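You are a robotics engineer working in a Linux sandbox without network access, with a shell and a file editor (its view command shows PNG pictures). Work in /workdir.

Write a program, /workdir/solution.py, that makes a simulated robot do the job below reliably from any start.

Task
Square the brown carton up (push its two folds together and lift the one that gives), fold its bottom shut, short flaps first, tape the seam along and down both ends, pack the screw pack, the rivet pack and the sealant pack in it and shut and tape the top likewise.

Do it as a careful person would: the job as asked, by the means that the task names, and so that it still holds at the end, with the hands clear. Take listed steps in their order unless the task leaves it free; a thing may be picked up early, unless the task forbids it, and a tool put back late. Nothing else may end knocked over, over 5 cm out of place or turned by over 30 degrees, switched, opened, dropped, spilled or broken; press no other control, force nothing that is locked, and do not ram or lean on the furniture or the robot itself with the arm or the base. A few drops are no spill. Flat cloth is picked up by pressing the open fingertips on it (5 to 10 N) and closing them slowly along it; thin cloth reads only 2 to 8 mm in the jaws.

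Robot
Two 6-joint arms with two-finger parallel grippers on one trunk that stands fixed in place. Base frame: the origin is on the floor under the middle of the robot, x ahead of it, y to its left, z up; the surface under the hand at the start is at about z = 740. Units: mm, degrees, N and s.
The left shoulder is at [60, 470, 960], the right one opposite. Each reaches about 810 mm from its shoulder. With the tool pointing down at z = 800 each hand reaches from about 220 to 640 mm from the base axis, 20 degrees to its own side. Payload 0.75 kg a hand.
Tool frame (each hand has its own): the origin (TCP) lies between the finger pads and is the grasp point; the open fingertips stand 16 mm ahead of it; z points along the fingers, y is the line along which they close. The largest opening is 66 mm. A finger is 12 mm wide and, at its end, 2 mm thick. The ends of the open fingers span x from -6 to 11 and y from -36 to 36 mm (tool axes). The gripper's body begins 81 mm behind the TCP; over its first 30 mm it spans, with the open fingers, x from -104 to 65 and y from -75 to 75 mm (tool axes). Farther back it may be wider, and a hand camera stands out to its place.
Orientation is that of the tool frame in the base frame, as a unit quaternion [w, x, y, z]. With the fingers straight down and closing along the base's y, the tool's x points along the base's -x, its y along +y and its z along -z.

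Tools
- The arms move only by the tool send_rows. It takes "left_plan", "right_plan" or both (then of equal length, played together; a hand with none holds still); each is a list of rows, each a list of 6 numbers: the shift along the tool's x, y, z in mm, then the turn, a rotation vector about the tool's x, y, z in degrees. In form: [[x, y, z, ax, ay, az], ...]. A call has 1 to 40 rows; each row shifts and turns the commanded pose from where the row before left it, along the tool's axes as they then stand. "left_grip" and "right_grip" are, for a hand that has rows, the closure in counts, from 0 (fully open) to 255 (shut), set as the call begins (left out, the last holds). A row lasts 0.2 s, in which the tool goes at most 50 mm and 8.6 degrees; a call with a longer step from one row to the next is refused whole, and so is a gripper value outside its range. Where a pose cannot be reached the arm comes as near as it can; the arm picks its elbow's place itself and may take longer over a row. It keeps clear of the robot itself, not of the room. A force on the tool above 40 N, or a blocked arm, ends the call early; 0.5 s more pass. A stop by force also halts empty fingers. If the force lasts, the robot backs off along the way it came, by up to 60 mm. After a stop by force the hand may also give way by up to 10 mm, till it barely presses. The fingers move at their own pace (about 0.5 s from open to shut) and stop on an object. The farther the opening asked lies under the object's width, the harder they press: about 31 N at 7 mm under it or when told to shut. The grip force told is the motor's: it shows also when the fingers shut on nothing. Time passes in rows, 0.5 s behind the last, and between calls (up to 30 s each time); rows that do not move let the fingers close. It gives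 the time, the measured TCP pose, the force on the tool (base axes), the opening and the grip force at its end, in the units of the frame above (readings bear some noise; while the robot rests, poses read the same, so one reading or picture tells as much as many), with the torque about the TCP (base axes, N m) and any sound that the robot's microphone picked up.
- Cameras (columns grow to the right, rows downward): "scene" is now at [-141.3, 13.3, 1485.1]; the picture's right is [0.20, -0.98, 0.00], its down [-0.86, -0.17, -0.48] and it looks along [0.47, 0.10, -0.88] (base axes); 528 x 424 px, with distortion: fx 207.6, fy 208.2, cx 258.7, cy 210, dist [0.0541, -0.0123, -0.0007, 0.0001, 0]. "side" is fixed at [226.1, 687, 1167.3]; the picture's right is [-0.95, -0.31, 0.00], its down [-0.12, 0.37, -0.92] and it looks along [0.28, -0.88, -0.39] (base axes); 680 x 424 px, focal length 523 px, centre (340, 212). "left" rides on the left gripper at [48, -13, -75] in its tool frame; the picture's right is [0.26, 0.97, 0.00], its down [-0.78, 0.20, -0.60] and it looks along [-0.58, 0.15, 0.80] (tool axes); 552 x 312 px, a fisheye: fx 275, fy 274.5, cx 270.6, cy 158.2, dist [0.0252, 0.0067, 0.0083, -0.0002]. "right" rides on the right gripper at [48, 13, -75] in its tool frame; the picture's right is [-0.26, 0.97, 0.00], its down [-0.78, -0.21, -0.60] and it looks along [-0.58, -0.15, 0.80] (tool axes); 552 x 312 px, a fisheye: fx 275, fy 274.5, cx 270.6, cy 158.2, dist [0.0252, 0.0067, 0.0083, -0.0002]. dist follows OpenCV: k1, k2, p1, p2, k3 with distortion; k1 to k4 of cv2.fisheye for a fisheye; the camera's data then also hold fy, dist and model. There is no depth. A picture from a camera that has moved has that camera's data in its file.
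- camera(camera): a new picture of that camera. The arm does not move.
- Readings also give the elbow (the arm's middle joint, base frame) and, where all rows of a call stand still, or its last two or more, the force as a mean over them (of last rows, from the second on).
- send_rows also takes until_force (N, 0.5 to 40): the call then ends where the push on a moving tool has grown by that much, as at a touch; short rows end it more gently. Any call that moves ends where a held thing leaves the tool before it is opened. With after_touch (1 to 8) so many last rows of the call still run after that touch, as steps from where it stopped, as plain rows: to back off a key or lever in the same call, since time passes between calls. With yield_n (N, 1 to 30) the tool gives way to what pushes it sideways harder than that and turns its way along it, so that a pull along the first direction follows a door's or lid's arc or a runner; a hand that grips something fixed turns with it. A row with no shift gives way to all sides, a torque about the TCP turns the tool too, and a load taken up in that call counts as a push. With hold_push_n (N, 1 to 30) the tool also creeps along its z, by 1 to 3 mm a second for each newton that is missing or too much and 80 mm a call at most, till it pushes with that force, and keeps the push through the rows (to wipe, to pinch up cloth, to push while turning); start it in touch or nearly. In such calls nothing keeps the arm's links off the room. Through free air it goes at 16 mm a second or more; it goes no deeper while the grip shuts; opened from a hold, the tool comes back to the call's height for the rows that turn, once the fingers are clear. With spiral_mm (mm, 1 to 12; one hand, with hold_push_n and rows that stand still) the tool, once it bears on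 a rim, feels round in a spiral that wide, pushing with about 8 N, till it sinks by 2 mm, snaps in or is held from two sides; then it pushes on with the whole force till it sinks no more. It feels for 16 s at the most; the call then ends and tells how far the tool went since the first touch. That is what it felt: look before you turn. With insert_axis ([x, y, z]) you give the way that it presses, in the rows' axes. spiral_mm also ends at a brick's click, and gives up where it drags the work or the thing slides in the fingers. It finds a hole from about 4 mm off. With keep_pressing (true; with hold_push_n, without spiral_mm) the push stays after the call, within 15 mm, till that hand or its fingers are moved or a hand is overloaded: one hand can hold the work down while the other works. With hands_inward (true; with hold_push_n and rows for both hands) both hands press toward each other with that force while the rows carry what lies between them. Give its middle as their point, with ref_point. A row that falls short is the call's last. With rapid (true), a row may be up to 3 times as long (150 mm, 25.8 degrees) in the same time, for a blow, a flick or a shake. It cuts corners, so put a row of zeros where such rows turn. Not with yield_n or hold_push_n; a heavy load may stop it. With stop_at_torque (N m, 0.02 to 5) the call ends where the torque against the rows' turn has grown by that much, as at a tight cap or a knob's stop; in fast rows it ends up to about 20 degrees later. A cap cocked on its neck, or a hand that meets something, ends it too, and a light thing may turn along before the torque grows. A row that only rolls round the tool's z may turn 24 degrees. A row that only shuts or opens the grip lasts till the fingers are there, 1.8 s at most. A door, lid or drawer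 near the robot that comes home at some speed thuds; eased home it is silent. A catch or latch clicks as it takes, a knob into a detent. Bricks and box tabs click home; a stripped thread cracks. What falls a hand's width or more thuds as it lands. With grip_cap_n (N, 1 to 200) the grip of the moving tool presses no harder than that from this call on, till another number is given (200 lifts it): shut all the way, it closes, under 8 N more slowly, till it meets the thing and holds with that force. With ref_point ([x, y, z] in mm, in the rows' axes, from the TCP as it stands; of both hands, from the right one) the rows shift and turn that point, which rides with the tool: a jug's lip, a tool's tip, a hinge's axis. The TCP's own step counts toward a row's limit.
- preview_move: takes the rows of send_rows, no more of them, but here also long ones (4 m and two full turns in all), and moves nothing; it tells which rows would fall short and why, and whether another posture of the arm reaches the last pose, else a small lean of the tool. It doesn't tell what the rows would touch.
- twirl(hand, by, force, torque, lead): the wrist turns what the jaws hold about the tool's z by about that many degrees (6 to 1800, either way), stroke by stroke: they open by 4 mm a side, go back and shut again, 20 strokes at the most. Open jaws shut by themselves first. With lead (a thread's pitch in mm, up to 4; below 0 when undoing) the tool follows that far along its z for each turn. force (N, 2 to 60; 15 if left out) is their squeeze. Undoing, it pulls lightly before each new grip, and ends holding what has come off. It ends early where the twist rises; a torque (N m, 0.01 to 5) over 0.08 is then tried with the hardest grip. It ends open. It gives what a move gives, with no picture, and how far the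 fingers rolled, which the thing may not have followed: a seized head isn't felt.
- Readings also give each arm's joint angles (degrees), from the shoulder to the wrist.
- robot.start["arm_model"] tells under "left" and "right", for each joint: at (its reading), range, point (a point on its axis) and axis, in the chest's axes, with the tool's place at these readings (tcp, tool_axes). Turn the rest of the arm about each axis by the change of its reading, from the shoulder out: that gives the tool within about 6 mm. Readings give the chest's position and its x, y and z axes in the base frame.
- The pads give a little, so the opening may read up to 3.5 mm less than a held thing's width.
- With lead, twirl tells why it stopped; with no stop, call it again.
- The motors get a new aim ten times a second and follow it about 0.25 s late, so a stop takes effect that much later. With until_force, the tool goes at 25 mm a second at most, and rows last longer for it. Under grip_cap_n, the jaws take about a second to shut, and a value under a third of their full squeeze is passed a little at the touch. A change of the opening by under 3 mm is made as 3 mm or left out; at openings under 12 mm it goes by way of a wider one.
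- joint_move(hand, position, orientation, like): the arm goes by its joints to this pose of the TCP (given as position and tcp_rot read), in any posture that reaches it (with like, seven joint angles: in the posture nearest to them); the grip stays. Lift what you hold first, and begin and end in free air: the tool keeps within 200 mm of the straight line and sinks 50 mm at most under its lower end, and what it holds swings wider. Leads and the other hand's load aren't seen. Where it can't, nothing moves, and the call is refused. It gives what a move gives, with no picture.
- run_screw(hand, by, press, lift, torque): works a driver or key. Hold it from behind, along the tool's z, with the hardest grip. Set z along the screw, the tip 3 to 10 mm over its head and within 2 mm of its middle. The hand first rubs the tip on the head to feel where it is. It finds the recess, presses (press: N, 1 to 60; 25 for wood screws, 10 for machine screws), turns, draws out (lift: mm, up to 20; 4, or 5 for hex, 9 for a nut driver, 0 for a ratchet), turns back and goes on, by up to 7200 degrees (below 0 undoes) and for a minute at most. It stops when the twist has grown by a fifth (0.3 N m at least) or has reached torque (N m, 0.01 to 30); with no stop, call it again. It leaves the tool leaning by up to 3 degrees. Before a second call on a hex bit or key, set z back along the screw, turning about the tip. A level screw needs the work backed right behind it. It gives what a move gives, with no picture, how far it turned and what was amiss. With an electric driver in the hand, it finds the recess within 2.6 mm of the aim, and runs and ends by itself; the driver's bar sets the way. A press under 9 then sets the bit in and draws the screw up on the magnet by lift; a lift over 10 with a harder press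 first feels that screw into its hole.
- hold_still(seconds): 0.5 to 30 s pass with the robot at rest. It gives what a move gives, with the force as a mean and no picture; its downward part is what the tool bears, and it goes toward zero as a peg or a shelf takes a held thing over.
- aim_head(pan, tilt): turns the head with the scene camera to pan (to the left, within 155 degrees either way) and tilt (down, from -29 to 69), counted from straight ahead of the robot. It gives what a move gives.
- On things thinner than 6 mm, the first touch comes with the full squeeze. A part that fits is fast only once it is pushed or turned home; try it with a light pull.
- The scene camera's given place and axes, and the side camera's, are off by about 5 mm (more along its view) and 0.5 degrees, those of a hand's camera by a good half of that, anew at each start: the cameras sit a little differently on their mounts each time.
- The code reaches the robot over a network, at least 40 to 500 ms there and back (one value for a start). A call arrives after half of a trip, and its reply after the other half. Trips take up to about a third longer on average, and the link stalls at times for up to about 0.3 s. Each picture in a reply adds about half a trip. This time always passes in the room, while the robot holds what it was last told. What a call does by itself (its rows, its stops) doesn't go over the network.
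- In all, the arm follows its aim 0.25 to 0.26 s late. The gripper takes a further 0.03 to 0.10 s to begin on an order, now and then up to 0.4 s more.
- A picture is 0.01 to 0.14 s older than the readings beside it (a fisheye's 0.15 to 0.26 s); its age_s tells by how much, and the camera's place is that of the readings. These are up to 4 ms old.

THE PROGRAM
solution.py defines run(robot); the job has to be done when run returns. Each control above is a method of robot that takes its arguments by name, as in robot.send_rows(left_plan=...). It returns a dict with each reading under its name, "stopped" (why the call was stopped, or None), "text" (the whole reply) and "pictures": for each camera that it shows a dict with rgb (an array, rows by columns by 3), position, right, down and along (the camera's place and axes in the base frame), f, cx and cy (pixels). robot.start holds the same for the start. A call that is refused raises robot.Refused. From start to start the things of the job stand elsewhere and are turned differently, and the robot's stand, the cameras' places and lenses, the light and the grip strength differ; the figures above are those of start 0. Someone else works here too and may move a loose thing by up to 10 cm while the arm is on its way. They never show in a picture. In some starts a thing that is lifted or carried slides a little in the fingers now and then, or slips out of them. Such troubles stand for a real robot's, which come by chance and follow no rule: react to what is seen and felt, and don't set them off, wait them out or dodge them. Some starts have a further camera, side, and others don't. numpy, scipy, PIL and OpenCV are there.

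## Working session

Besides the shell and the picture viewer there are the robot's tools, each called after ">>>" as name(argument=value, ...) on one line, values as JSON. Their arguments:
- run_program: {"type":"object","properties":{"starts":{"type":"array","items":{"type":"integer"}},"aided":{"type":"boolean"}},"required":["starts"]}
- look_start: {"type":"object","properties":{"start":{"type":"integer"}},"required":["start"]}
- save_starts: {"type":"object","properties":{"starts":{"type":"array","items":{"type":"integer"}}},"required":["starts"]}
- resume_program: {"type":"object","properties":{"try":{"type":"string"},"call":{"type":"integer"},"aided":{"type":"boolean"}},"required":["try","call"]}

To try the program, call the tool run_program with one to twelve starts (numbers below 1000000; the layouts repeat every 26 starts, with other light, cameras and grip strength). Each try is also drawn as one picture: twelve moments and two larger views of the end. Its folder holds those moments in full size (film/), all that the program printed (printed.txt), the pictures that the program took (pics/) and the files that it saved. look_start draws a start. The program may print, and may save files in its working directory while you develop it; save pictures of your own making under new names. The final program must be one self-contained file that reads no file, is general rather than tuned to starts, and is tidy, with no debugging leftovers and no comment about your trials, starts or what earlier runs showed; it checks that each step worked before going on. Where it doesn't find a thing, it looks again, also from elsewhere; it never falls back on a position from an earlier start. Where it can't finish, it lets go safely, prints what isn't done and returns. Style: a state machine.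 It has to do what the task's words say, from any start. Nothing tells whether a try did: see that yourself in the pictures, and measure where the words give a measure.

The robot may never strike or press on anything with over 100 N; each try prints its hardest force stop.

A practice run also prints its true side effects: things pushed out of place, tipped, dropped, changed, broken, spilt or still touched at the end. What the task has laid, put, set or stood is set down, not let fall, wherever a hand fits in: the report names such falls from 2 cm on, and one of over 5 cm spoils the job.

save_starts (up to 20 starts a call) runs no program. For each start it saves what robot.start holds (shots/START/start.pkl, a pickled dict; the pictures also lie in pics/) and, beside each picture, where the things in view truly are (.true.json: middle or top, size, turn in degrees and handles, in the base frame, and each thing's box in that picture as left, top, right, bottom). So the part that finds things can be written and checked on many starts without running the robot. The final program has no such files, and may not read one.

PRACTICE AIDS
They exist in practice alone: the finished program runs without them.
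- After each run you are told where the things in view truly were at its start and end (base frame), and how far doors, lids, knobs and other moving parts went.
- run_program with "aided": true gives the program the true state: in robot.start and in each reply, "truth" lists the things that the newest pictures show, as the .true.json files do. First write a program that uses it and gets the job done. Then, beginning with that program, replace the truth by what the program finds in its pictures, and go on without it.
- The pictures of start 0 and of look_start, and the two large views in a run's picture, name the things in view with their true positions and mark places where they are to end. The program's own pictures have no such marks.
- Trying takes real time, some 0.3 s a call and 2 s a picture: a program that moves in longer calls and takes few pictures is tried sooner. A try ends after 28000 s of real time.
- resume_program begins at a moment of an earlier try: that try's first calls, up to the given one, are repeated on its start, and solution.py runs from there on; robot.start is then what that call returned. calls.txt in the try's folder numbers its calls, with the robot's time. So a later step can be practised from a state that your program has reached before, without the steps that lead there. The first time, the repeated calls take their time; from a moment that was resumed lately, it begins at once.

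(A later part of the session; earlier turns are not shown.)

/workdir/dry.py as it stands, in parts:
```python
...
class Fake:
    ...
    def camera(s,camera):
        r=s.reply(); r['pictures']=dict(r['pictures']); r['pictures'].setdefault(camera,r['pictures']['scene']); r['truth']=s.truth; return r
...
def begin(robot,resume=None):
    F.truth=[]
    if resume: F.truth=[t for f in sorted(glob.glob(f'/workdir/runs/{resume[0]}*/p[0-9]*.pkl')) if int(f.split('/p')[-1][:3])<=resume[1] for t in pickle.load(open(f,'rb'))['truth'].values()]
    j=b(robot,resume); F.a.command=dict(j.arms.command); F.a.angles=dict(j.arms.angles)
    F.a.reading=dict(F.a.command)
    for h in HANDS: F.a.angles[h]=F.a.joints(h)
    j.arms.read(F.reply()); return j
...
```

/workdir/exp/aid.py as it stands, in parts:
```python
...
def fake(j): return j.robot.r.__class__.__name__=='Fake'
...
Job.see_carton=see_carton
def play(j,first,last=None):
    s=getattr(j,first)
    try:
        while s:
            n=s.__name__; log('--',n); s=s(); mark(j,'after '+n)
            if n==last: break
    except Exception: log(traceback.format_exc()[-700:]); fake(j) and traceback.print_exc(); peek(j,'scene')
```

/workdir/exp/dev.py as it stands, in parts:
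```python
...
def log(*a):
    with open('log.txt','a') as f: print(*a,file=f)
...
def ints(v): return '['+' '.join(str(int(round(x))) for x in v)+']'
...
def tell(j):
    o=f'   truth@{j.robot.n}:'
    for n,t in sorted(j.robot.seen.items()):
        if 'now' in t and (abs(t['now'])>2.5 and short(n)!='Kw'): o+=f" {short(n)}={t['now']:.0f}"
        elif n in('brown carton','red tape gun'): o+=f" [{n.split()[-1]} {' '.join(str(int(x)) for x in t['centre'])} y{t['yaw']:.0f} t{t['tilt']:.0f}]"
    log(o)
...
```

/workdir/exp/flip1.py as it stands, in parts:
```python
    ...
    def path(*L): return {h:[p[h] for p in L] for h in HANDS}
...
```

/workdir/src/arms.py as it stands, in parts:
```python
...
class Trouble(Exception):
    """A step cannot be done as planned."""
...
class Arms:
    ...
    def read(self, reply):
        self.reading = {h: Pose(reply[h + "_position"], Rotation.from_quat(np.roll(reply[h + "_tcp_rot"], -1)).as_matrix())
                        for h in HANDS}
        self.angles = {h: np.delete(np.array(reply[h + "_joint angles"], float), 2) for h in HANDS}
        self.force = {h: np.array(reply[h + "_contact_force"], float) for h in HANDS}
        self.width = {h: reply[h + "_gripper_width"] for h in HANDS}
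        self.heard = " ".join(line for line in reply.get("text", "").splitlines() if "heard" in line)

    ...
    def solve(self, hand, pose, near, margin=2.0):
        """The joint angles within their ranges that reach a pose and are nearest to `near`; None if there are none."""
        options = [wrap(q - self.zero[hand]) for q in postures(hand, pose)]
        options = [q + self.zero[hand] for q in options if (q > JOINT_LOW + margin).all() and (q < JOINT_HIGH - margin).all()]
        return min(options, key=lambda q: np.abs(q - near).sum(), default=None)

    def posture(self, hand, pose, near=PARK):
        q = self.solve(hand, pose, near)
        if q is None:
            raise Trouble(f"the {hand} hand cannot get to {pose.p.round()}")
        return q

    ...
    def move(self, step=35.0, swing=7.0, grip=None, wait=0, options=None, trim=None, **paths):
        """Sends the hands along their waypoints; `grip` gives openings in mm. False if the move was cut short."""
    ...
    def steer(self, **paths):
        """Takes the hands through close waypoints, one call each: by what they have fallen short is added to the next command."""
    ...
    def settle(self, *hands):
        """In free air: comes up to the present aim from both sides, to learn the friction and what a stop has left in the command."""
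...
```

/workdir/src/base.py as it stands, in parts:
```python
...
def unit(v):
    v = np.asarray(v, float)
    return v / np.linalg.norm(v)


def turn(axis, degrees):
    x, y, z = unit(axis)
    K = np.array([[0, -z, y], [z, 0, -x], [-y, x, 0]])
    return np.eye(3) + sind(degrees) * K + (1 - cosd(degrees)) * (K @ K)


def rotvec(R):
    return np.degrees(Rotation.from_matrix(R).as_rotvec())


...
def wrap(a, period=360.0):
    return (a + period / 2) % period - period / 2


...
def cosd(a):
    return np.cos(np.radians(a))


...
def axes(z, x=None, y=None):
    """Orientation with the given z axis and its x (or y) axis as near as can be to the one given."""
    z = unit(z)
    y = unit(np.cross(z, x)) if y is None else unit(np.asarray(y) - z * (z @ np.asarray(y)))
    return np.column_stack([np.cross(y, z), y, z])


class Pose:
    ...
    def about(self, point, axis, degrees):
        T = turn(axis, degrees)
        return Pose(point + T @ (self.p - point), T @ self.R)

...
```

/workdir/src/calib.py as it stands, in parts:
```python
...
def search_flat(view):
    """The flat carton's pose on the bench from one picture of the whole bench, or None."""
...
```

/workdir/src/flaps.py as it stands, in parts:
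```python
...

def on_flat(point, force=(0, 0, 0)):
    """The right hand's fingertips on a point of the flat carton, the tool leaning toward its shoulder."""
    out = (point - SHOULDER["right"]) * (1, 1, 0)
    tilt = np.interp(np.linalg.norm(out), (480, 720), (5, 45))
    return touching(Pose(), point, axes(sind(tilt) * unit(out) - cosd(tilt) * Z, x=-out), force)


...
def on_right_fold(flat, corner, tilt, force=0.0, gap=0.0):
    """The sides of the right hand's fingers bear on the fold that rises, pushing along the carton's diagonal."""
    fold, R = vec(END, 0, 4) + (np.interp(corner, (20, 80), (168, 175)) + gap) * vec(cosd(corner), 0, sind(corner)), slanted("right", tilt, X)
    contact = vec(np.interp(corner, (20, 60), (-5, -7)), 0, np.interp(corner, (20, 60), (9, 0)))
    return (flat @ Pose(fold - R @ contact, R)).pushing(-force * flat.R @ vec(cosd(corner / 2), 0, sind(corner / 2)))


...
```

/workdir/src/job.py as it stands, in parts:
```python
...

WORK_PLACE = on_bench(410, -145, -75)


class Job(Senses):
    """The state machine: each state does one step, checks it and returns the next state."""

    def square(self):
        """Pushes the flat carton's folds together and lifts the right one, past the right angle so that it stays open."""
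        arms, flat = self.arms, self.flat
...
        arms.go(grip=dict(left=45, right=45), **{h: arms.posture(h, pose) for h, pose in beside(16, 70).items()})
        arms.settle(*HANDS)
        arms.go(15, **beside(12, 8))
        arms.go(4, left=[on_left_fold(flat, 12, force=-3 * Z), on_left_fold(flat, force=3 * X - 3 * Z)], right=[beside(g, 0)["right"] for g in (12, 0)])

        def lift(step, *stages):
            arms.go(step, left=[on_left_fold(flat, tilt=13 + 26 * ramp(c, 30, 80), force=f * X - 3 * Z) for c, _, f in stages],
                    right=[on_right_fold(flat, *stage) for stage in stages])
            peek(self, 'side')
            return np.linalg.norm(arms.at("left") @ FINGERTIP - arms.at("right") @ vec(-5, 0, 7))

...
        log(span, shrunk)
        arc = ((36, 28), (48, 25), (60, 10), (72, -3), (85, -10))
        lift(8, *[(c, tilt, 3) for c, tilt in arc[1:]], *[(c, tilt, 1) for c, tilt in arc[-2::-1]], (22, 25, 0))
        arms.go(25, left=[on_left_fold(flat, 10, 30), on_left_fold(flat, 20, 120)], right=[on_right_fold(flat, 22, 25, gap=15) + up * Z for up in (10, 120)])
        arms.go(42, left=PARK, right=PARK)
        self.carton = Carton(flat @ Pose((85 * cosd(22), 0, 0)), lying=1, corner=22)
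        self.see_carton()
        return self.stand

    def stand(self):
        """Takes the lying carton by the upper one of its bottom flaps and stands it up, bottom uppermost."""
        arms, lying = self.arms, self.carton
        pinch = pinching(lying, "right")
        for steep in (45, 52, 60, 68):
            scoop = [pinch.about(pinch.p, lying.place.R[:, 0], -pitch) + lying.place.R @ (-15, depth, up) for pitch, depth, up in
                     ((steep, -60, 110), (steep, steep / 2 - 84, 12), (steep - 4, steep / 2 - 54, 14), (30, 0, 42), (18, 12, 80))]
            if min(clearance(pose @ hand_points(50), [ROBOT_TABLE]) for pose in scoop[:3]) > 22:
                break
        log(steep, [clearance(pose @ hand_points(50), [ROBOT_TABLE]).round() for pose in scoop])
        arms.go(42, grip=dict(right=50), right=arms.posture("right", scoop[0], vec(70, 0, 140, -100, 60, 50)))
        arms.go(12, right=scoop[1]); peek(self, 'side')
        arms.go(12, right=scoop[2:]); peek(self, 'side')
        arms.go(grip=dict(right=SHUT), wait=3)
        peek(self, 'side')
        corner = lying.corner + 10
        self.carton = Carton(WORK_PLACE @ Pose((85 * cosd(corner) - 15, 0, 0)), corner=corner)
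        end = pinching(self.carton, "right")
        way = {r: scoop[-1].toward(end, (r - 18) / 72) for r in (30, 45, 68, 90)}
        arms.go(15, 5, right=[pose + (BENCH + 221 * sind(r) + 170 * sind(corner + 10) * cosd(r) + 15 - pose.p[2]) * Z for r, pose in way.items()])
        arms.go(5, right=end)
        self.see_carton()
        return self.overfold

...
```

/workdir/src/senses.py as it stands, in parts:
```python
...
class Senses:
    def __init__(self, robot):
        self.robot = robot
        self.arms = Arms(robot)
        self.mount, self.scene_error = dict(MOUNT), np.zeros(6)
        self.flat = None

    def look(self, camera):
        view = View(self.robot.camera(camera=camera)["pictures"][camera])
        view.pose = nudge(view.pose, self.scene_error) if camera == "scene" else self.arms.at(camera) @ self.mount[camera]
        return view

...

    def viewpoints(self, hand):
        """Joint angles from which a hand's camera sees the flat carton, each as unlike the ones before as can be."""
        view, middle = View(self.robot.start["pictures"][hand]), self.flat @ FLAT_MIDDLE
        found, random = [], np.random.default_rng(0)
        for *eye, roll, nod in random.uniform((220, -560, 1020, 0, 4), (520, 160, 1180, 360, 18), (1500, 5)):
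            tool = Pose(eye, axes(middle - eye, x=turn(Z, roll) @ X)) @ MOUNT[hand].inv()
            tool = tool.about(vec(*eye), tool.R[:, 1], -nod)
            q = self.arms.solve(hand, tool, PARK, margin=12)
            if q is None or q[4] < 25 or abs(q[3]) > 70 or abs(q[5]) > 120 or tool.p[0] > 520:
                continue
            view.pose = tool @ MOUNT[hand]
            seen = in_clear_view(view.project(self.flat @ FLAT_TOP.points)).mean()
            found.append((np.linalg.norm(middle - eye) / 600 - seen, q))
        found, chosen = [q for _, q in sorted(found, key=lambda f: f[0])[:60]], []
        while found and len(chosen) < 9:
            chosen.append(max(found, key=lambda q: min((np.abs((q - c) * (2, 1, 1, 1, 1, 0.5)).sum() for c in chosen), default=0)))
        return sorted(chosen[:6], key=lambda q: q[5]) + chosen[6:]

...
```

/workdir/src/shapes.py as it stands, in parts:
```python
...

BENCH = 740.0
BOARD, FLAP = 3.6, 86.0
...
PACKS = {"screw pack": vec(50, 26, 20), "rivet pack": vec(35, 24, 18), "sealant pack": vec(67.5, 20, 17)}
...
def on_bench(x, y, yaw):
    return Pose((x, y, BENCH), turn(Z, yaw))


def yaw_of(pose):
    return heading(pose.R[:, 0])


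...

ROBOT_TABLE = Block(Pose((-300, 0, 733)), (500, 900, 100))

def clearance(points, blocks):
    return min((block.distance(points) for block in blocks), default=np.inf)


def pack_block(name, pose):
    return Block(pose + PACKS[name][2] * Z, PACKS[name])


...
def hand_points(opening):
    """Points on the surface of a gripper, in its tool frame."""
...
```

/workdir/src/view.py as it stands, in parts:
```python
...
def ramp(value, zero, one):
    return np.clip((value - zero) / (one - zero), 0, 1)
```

View /workdir/v/a.png

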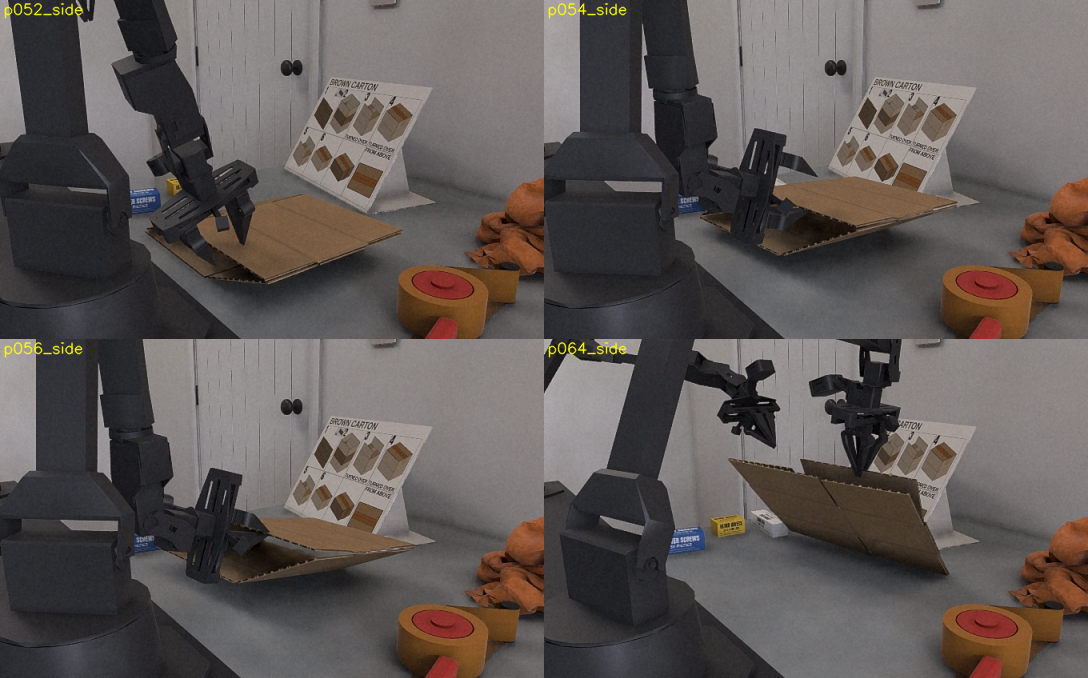

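```bash
cd /workdir
python3 - <<'E'
s=open('src/shapes.py').read()
s=s.replace("BENCH = 740.0","BENCH, TABLE = 740.0, 833.0             # heights of the work bench and of the robot's own table")
s=s.replace("Pose((-300, 0, 733))","Pose((-300, 0, TABLE - 100))")
open('src/shapes.py','w').write(s)
s=open('src/flaps.py').read()
s=s.replace('''def on_flat(point''','''def on_pack(pack, pitch=0, lean=0, roll=0):
    """The jaws close across a pack; the tool is pitched along it, and leans across it where that is the only way to reach."""
    R = turn(X, lean) @ turn(Y, pitch) @ turn(Z, roll) @ axes(-Z, x=X)
    return pack @ Pose(22 * Z - R @ (3, 0, 9), R)


def on_flat(point''')
open('src/flaps.py','w').write(s)
s=open('src/job.py').read()
s=s.replace('''WORK_PLACE = on_bench(410, -145, -75)
''','''FLAT_PLACE, WORK_PLACE = on_bench(432, -110, -80), on_bench(410, -145, -75)
RESTS = [vec(80, y, TABLE) for y in (-105, 0, 105)]
''')
s=s.replace('''    def square(self):''','''    def easiest(self, options, others, rise):
        """Of (cost, hand, pose, ...) the cheapest that can be reached from above and keeps the hand clear of other things."""
        for _, hand, pose, *rest in sorted(options, key=lambda option: option[0]):
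            body = pose @ hand_points(OPEN)
            postures = [self.arms.solve(hand, pose + up * Z, PARK, margin=5) for up in (0, rise)]
            if all(q is not None and q[2] > 28 and q[4] > 15 for q in postures) and body[:, 2].min() > pose.p[2] - 24 and clearance(body, others) > 6:
                return hand, pose, *rest
        raise Trouble("no hand can get at it")

    def other_packs(self, name):
        return [pack_block(other, pose) for other, pose in self.packs.items() if other != name]

    def take(self, name, hand, pose, rise):
        arms = self.arms
        arms.go(42, grip={hand: OPEN}, **{hand: arms.posture(hand, pose + rise * Z)})
        arms.settle(hand)
        arms.go(20, **{hand: pose + 35 * Z})
        arms.steer(**{hand: [pose + 28 * Z, pose]})
        arms.go(grip={hand: SHUT}, wait=2)
        arms.go(20, **{hand: pose + rise * Z})

    def clear_bench(self):
        """Sets the packs aside on the robot's own table, one at a time."""
        arms = self.arms
        self.see_packs()
        waiting = [name for name, pose in self.packs.items() if pose.p[2] < TABLE]
        if not waiting:
            return self.shift_flat
        name = min(waiting, key=lambda name: self.packs[name].p[0])
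        ways = itertools.product(HANDS, range(-54, 55, 9), (0, -8, 8, -16, 16, -25, 25, -35, 35), (0, 180))
        hand, pose, pitch, roll = self.easiest([(abs(pitch) + 4 * abs(lean) + 5 * (pose := on_pack(self.packs[name], pitch, lean, roll)).R[0, 0], hand, pose, pitch, roll)
                                                for hand, pitch, lean, roll in ways], self.other_packs(name), 150)
        free = [Pose(p, turn(Z, yaw)) for p in RESTS for yaw in (0, 180, -25, 25, 155, 205) if clearance(p[None] + 20 * Z, self.other_packs(name)) > 55]
        _, down, rest = self.easiest([(np.linalg.norm(rotvec(pose.R.T @ (down := on_pack(rest, pitch, 0, roll)).R)) / 20 - 50 * abs(rest.R[0, 0]) + rest.p[1] / 10, hand, down, rest) for rest in free],
                                     self.other_packs(name), 70)
        log(name, hand, pitch, roll, rest.p, yaw_of(rest))
        self.take(name, hand, pose, 150)
        arms.go(30, **{hand: arms.posture(hand, down + 70 * Z)})
        arms.go(15, **{hand: down + 12 * Z})
        arms.move(5, **{hand: down})
        arms.go(grip={hand: OPEN}, wait=1)
        arms.go(25, **{hand: [down + 70 * Z, PARK]})
        self.packs[name] = rest
        return self.clear_bench

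    def shift_flat(self):
        """Slides the flat carton to where both hands reach its folds: pressed in the middle it shifts, near its end it turns."""
        arms, flat = self.arms, self.see_flat()
        shift, twist = FLAT_PLACE @ (100, 0, 0) - flat @ (100, 0, 0), wrap(yaw_of(FLAT_PLACE) - yaw_of(flat))
        log(shift, twist)
        if np.linalg.norm(shift) < 18 and abs(twist) < 5:
            return self.square
        if np.linalg.norm(shift) > (18 if abs(twist) < 5 else 50):
            way = [flat @ (75, 0, 15) + share * (shift + 10 * unit(shift)) for share in np.linspace(0, 1, 5)]
        else:
            way = [flat.about(flat @ (100, 0, 0), Z, share * (twist + 4 * np.sign(twist))) @ (240, 0, 15) for share in np.linspace(0, 1, 5)]
        arms.go(42, grip=dict(right=SHUT), right=arms.posture("right", on_flat(way[0] + 50 * Z)))
        arms.go(10, right=[on_flat(way[0]), on_flat(way[0], -7 * Z), *[on_flat(b, 3 * unit(b - a) - 7 * Z) for a, b in zip(way, way[1:])],
                           on_flat(way[-1], -7 * Z), on_flat(way[-1] + 10 * Z)])
        arms.go(42, right=[on_flat(way[-1] + 80 * Z), PARK])
        return self.shift_flat

    def square(self):''')
s=s.replace("tilt=13 + 26 * ramp(c, 30, 80)","tilt=13 + 37 * ramp(c, 20, 85)").replace("(85, -10))","(85, -10), (97, -15))").replace("(22, 25, 0))","(30, 25, 0))").replace("on_right_fold(flat, 22, 25, gap=15)","on_right_fold(flat, 30, 25, gap=15)").replace("cosd(22), 0, 0)), lying=1, corner=22","cosd(34), 0, 0)), lying=1, corner=34")
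a=s.index('        for steep in'); b=s.index('        arms.go(42, grip=dict(right=50)')
s=s[:a]+'''        scoop = [pinch.about(pinch.p, lying.place.R[:, 0], -pitch) + lying.place.R @ (0, depth, up) for pitch, depth, up in
                 ((45, -62, 110), (45, -62, 8), (32, -25, -2), (16, 0, -2))]
'''+s[b:]
s=s.replace("(r - 18) / 72) for r in (30,","(r - 16) / 74) for r in (18, 30,")
open('src/job.py','w').write(s)
s=open('src/senses.py').read()
s=s.replace("        self.flat = None\n","        self.flat, self.carton, self.gun, self.packs = None, None, None, {}\n")
s=s.replace('''    def viewpoints''','''    def see_flat(self):
        self.flat = search_flat(self.look("scene"))
        return self.flat

    def viewpoints''')
s+="        return self.clear_bench\n"
open('src/senses.py','w').write(s)
s=open('exp/aid.py').read()
s=s.replace("def play(",'''def see_packs(j):
    j.robot.camera(camera='scene')
    for n in PACKS:
        t=j.robot.seen.get(n)
        if t and not(fake(j) and n in j.packs):
            c=t['centre']; j.packs[n]=Pose(vec(c[0],c[1],TABLE if c[2]>820 else BENCH)+getattr(j,'off',-3*X),turn(Z,t['yaw']+90)); log('     ',n,ints(c),t['yaw']+90,t['tilt'])
Job.see_packs=see_packs
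_see_flat=Job.see_flat
def see_flat(j):
    if fake(j): j.flat=FLAT_PLACE if hasattr(j,'_f') else j.flat; j._f=1; return j.flat
    r=_see_flat(j); tell(j); return r
Job.see_flat=see_flat
def play(''')
open('exp/aid.py','w').write(s)
E
cat > solution.py <<'E'
import sys; sys.path.insert(0,'/workdir/exp')
from aid import *
def run(robot):
    j=begin(robot,('010',33)); j.arms.unsettled=set(HANDS)
    play(j,'clear_bench','stand')
E
./dry.py; grep -v '^#' /tmp/dry/log.txt | grep -v truth | head -30
```

```text
dry ok, time 151
-- clear_bench
      screw pack [327 110 760] -13.0 0
      rivet pack [467 156 758] -5.0 0
      sealant pack [556 111 757] 80.0 0
screw pack left 0 180 [ 80.   0. 833.] 0.0
== checkpoint 48 after clear_bench
-- clear_bench
rivet pack left 0 180 [ 80. 105. 833.] 0.0
== checkpoint 61 after clear_bench
-- clear_bench
sealant pack left 27 180 [  80. -105.  833.] 180.0
== checkpoint 75 after clear_bench
-- clear_bench
== checkpoint 77 after clear_bench
-- shift_flat
[25.9 36.7  0. ] 9.792567180722813
== checkpoint 81 after shift_flat
-- shift_flat
[0. 0. 0.] 0.0
== checkpoint 82 after shift_flat
-- square
338.7043695810336 -31.407062986551807
== checkpoint 99 after square
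-- stand
== checkpoint 111 after stand
```

```bash
cd /workdir && cat solution.py && wc -l src/*.py exp/aid.py exp/dev.py && cat src/job.py
```

```text
import sys; sys.path.insert(0,'/workdir/exp')
from aid import *
def run(robot):
    j=begin(robot,('010',33)); j.arms.unsettled=set(HANDS)
    play(j,'clear_bench','stand')
  155 src/arms.py
  138 src/base.py
  178 src/calib.py
   99 src/flaps.py
  168 src/job.py
   64 src/senses.py
   99 src/shapes.py
   66 src/view.py
   38 exp/aid.py
   80 exp/dev.py
 1085 total
# ---------------------------------------------------------------- the job

FLAT_PLACE, WORK_PLACE = on_bench(432, -110, -80), on_bench(410, -145, -75)
RESTS = [vec(80, y, TABLE) for y in (-105, 0, 105)]


class Job(Senses):
    """The state machine: each state does one step, checks it and returns the next state."""

    def easiest(self, options, others, rise):
        """Of (cost, hand, pose, ...) the cheapest that can be reached from above and keeps the hand clear of other things."""
        for _, hand, pose, *rest in sorted(options, key=lambda option: option[0]):
            body = pose @ hand_points(OPEN)
            postures = [self.arms.solve(hand, pose + up * Z, PARK, margin=5) for up in (0, rise)]
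            if all(q is not None and q[2] > 28 and q[4] > 15 for q in postures) and body[:, 2].min() > pose.p[2] - 24 and clearance(body, others) > 6:
                return hand, pose, *rest
        raise Trouble("no hand can get at it")

    def other_packs(self, name):
        return [pack_block(other, pose) for other, pose in self.packs.items() if other != name]

    def take(self, name, hand, pose, rise):
        arms = self.arms
        arms.go(42, grip={hand: OPEN}, **{hand: arms.posture(hand, pose + rise * Z)})
        arms.settle(hand)
        arms.go(20, **{hand: pose + 35 * Z})
        arms.steer(**{hand: [pose + 28 * Z, pose]})
        arms.go(grip={hand: SHUT}, wait=2)
        arms.go(20, **{hand: pose + rise * Z})

    def clear_bench(self):
        """Sets the packs aside on the robot's own table, one at a time."""
        arms = self.arms
        self.see_packs()
        waiting = [name for name, pose in self.packs.items() if pose.p[2] < TABLE]
        if not waiting:
            return self.shift_flat
        name = min(waiting, key=lambda name: self.packs[name].p[0])
        ways = itertools.product(HANDS, range(-54, 55, 9), (0, -8, 8, -16, 16, -25, 25, -35, 35), (0, 180))
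        hand, pose, pitch, roll = self.easiest([(abs(pitch) + 4 * abs(lean) + 5 * (pose := on_pack(self.packs[name], pitch, lean, roll)).R[0, 0], hand, pose, pitch, roll)
                                                for hand, pitch, lean, roll in ways], self.other_packs(name), 150)
        free = [Pose(p, turn(Z, yaw)) for p in RESTS for yaw in (0, 180, -25, 25, 155, 205) if clearance(p[None] + 20 * Z, self.other_packs(name)) > 55]
        _, down, rest = self.easiest([(np.linalg.norm(rotvec(pose.R.T @ (down := on_pack(rest, pitch, 0, roll)).R)) / 20 - 50 * abs(rest.R[0, 0]) + rest.p[1] / 10, hand, down, rest) for rest in free],
                                     self.other_packs(name), 70)
        log(name, hand, pitch, roll, rest.p, yaw_of(rest))
        self.take(name, hand, pose, 150)
        arms.go(30, **{hand: arms.posture(hand, down + 70 * Z)})
        arms.go(15, **{hand: down + 12 * Z})
        arms.move(5, **{hand: down})
        arms.go(grip={hand: OPEN}, wait=1)
        arms.go(25, **{hand: [down + 70 * Z, PARK]})
        self.packs[name] = rest
        return self.clear_bench

    def shift_flat(self):
        """Slides the flat carton to where both hands reach its folds: pressed in the middle it shifts, near its end it turns."""
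        arms, flat = self.arms, self.see_flat()
        shift, twist = FLAT_PLACE @ (100, 0, 0) - flat @ (100, 0, 0), wrap(yaw_of(FLAT_PLACE) - yaw_of(flat))
        log(shift, twist)
        if np.linalg.norm(shift) < 18 and abs(twist) < 5:
            return self.square
        if np.linalg.norm(shift) > (18 if abs(twist) < 5 else 50):
            way = [flat @ (75, 0, 15) + share * (shift + 10 * unit(shift)) for share in np.linspace(0, 1, 5)]
        else:
            way = [flat.about(flat @ (100, 0, 0), Z, share * (twist + 4 * np.sign(twist))) @ (240, 0, 15) for share in np.linspace(0, 1, 5)]
        arms.go(42, grip=dict(right=SHUT), right=arms.posture("right", on_flat(way[0] + 50 * Z)))
        arms.go(10, right=[on_flat(way[0]), on_flat(way[0], -7 * Z), *[on_flat(b, 3 * unit(b - a) - 7 * Z) for a, b in zip(way, way[1:])],
                           on_flat(way[-1], -7 * Z), on_flat(way[-1] + 10 * Z)])
        arms.go(42, right=[on_flat(way[-1] + 80 * Z), PARK])
        return self.shift_flat

    def square(self):
        """Pushes the flat carton's folds together and lifts the right one, past the right angle so that it stays open."""
        arms, flat = self.arms, self.flat
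        beside = lambda gap, height: dict(left=on_left_fold(flat, gap, height), right=on_right_fold(flat, 3, 11, gap=gap) + height * Z)
        arms.go(grip=dict(left=45, right=45), **{h: arms.posture(h, pose) for h, pose in beside(16, 70).items()})
        arms.settle(*HANDS)
        arms.go(15, **beside(12, 8))
        arms.go(4, left=[on_left_fold(flat, 12, force=-3 * Z), on_left_fold(flat, force=3 * X - 3 * Z)], right=[beside(g, 0)["right"] for g in (12, 0)])

        def lift(step, *stages):
            arms.go(step, left=[on_left_fold(flat, tilt=13 + 37 * ramp(c, 20, 85), force=f * X - 3 * Z) for c, _, f in stages],
                    right=[on_right_fold(flat, *stage) for stage in stages])
            peek(self, 'side')
            return np.linalg.norm(arms.at("left") @ FINGERTIP - arms.at("right") @ vec(-5, 0, 7))

        span = lift(4, (3, 11, 10), (3, 11, 18))
        shrunk = span - lift(5, (7, 12, 18), (12, 18, 17), (22, 25, 12), (36, 28, 7))
        log(span, shrunk)
        arc = ((36, 28), (48, 25), (60, 10), (72, -3), (85, -10), (97, -15))
        lift(8, *[(c, tilt, 3) for c, tilt in arc[1:]], *[(c, tilt, 1) for c, tilt in arc[-2::-1]], (30, 25, 0))
        arms.go(25, left=[on_left_fold(flat, 10, 30), on_left_fold(flat, 20, 120)], right=[on_right_fold(flat, 30, 25, gap=15) + up * Z for up in (10, 120)])
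        arms.go(42, left=PARK, right=PARK)
        self.carton = Carton(flat @ Pose((85 * cosd(34), 0, 0)), lying=1, corner=34)
        self.see_carton()
        return self.stand

    def stand(self):
        """Takes the lying carton by the upper one of its bottom flaps and stands it up, bottom uppermost."""
        arms, lying = self.arms, self.carton
        pinch = pinching(lying, "right")
        scoop = [pinch.about(pinch.p, lying.place.R[:, 0], -pitch) + lying.place.R @ (0, depth, up) for pitch, depth, up in
                 ((45, -62, 110), (45, -62, 8), (32, -25, -2), (16, 0, -2))]
        arms.go(42, grip=dict(right=50), right=arms.posture("right", scoop[0], vec(70, 0, 140, -100, 60, 50)))
        arms.go(12, right=scoop[1]); peek(self, 'side')
        arms.go(12, right=scoop[2:]); peek(self, 'side')
        arms.go(grip=dict(right=SHUT), wait=3)
        peek(self, 'side')
        corner = lying.corner + 10
        self.carton = Carton(WORK_PLACE @ Pose((85 * cosd(corner) - 15, 0, 0)), corner=corner)
        end = pinching(self.carton, "right")
        way = {r: scoop[-1].toward(end, (r - 16) / 74) for r in (18, 30, 45, 68, 90)}
        arms.go(15, 5, right=[pose + (BENCH + 221 * sind(r) + 170 * sind(corner + 10) * cosd(r) + 15 - pose.p[2]) * Z for r, pose in way.items()])
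        arms.go(5, right=end)
        self.see_carton()
        return self.overfold

    def overfold(self):
        """Shifts the long walls past the right angle, so that the carton stays nearly square."""
        arms, carton = self.arms, self.carton
        pinch = pinching(carton, "left")
        arms.go(42, grip=dict(left=50), left=arms.posture("left", pinch + 75 * Z))
        arms.go(15, left=pinch)
        arms.go(grip=dict(left=SHUT), wait=3); peek(self, 'side')
        shapes = [Carton(WORK_PLACE @ Pose((x, 0, up)), corner=corner) for corner, x, up in
                  ((60, 30, 5), (80, 10, 5), (100, 5, 5), (115, 15, 5), (128, 28, 5), (110, 12, 5), (90, 0, 5), (80, 0, 0))]
        for part in (shapes[:2], shapes[2:5], shapes[5:]):
          arms.go(8, **{h: [pinching(shape, h) for shape in part] for h in HANDS}); peek(self, 'side')
        self.carton = shapes[-1]
        self.see_carton()
        return self.fold_right

    def crease(self, hand, holder, off_middle):
        """Bends a short flap all the way in, so that it no longer stands up, and sets the open jaws astride the long flap."""
        arms, top, angles = self.arms, self.carton.but(corner=90).top(), (0, 15, 30, 45, 60, 80, 104)
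        s, skew = OWN_SIDE[hand], 85 * cosd(self.carton.corner)
        top = top @ Pose((-s * skew, 0, 0))
        aside = lambda angle: -s * off_middle * ramp(angle, 60, 25)
        before = on_short_flap(top, hand, 0, aside(0), gap=30 + max(skew, 0) * 1.3)
        pinch, hold = arms.aim(hand), arms.aim(holder).pushing(-5 * Z)
        arms.go(grip={hand: 30}, wait=2, **{hand: pinch, holder: hold})
        arms.go(20, **{hand: pinch + 85 * Z})
        arms.go(grip={hand: 56}, **{hand: arms.posture(hand, before + 50 * Z)})
        arms.settle(hand)
        arms.go(12, **{hand: [before, on_short_flap(top, hand, 0, aside(0))], holder: hold})
        arms.go(7, **{hand: [on_short_flap(top, hand, a, aside(a), force=3.5 * (a > 0)) for a in angles],
                      holder: [hold.pushing(3 * s * cosd(a) * (a > 0) * top.R[:, 0]) for a in angles]})
        peek(self, 'scene')
        arms.go(15, **{hand: [on_short_flap(top, hand, 75), on_short_flap(top, hand, 50), on_short_flap(top, hand, -10, tilt=55), forking(top, hand, -10) + -10 * Z]})
        arms.go(8, grip={hand: 40}, **{hand: [forking(top, hand, 50), forking(top, hand, 75, 2), forking(top, hand, 96, 4)]})
        peek(self, 'scene')
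        arms.go(grip={hand: SHUT}, wait=3)
        self.see_carton()

    def fold_right(self):
        self.crease("right", "left", 22)
        return self.fold_left

    def fold_left(self):
        self.crease("left", "right", 0)
        return self.fold_long

    def fold_long(self):
        arms, top = self.arms, self.carton.top()
        grips = {h: arms.aim(h) for h in HANDS}
        bent = lambda h, angle: grips[h].about(top @ (0, OWN_SIDE[h] * SIDE, BOARD), top.R[:, 0], OWN_SIDE[h] * angle)
        arms.go(swing=3, **{h: [bent(h, a).pushing(-4 * Z) for a in (15, 30, 45, 52)] for h in HANDS})
        peek(self, 'scene', 'side')
```

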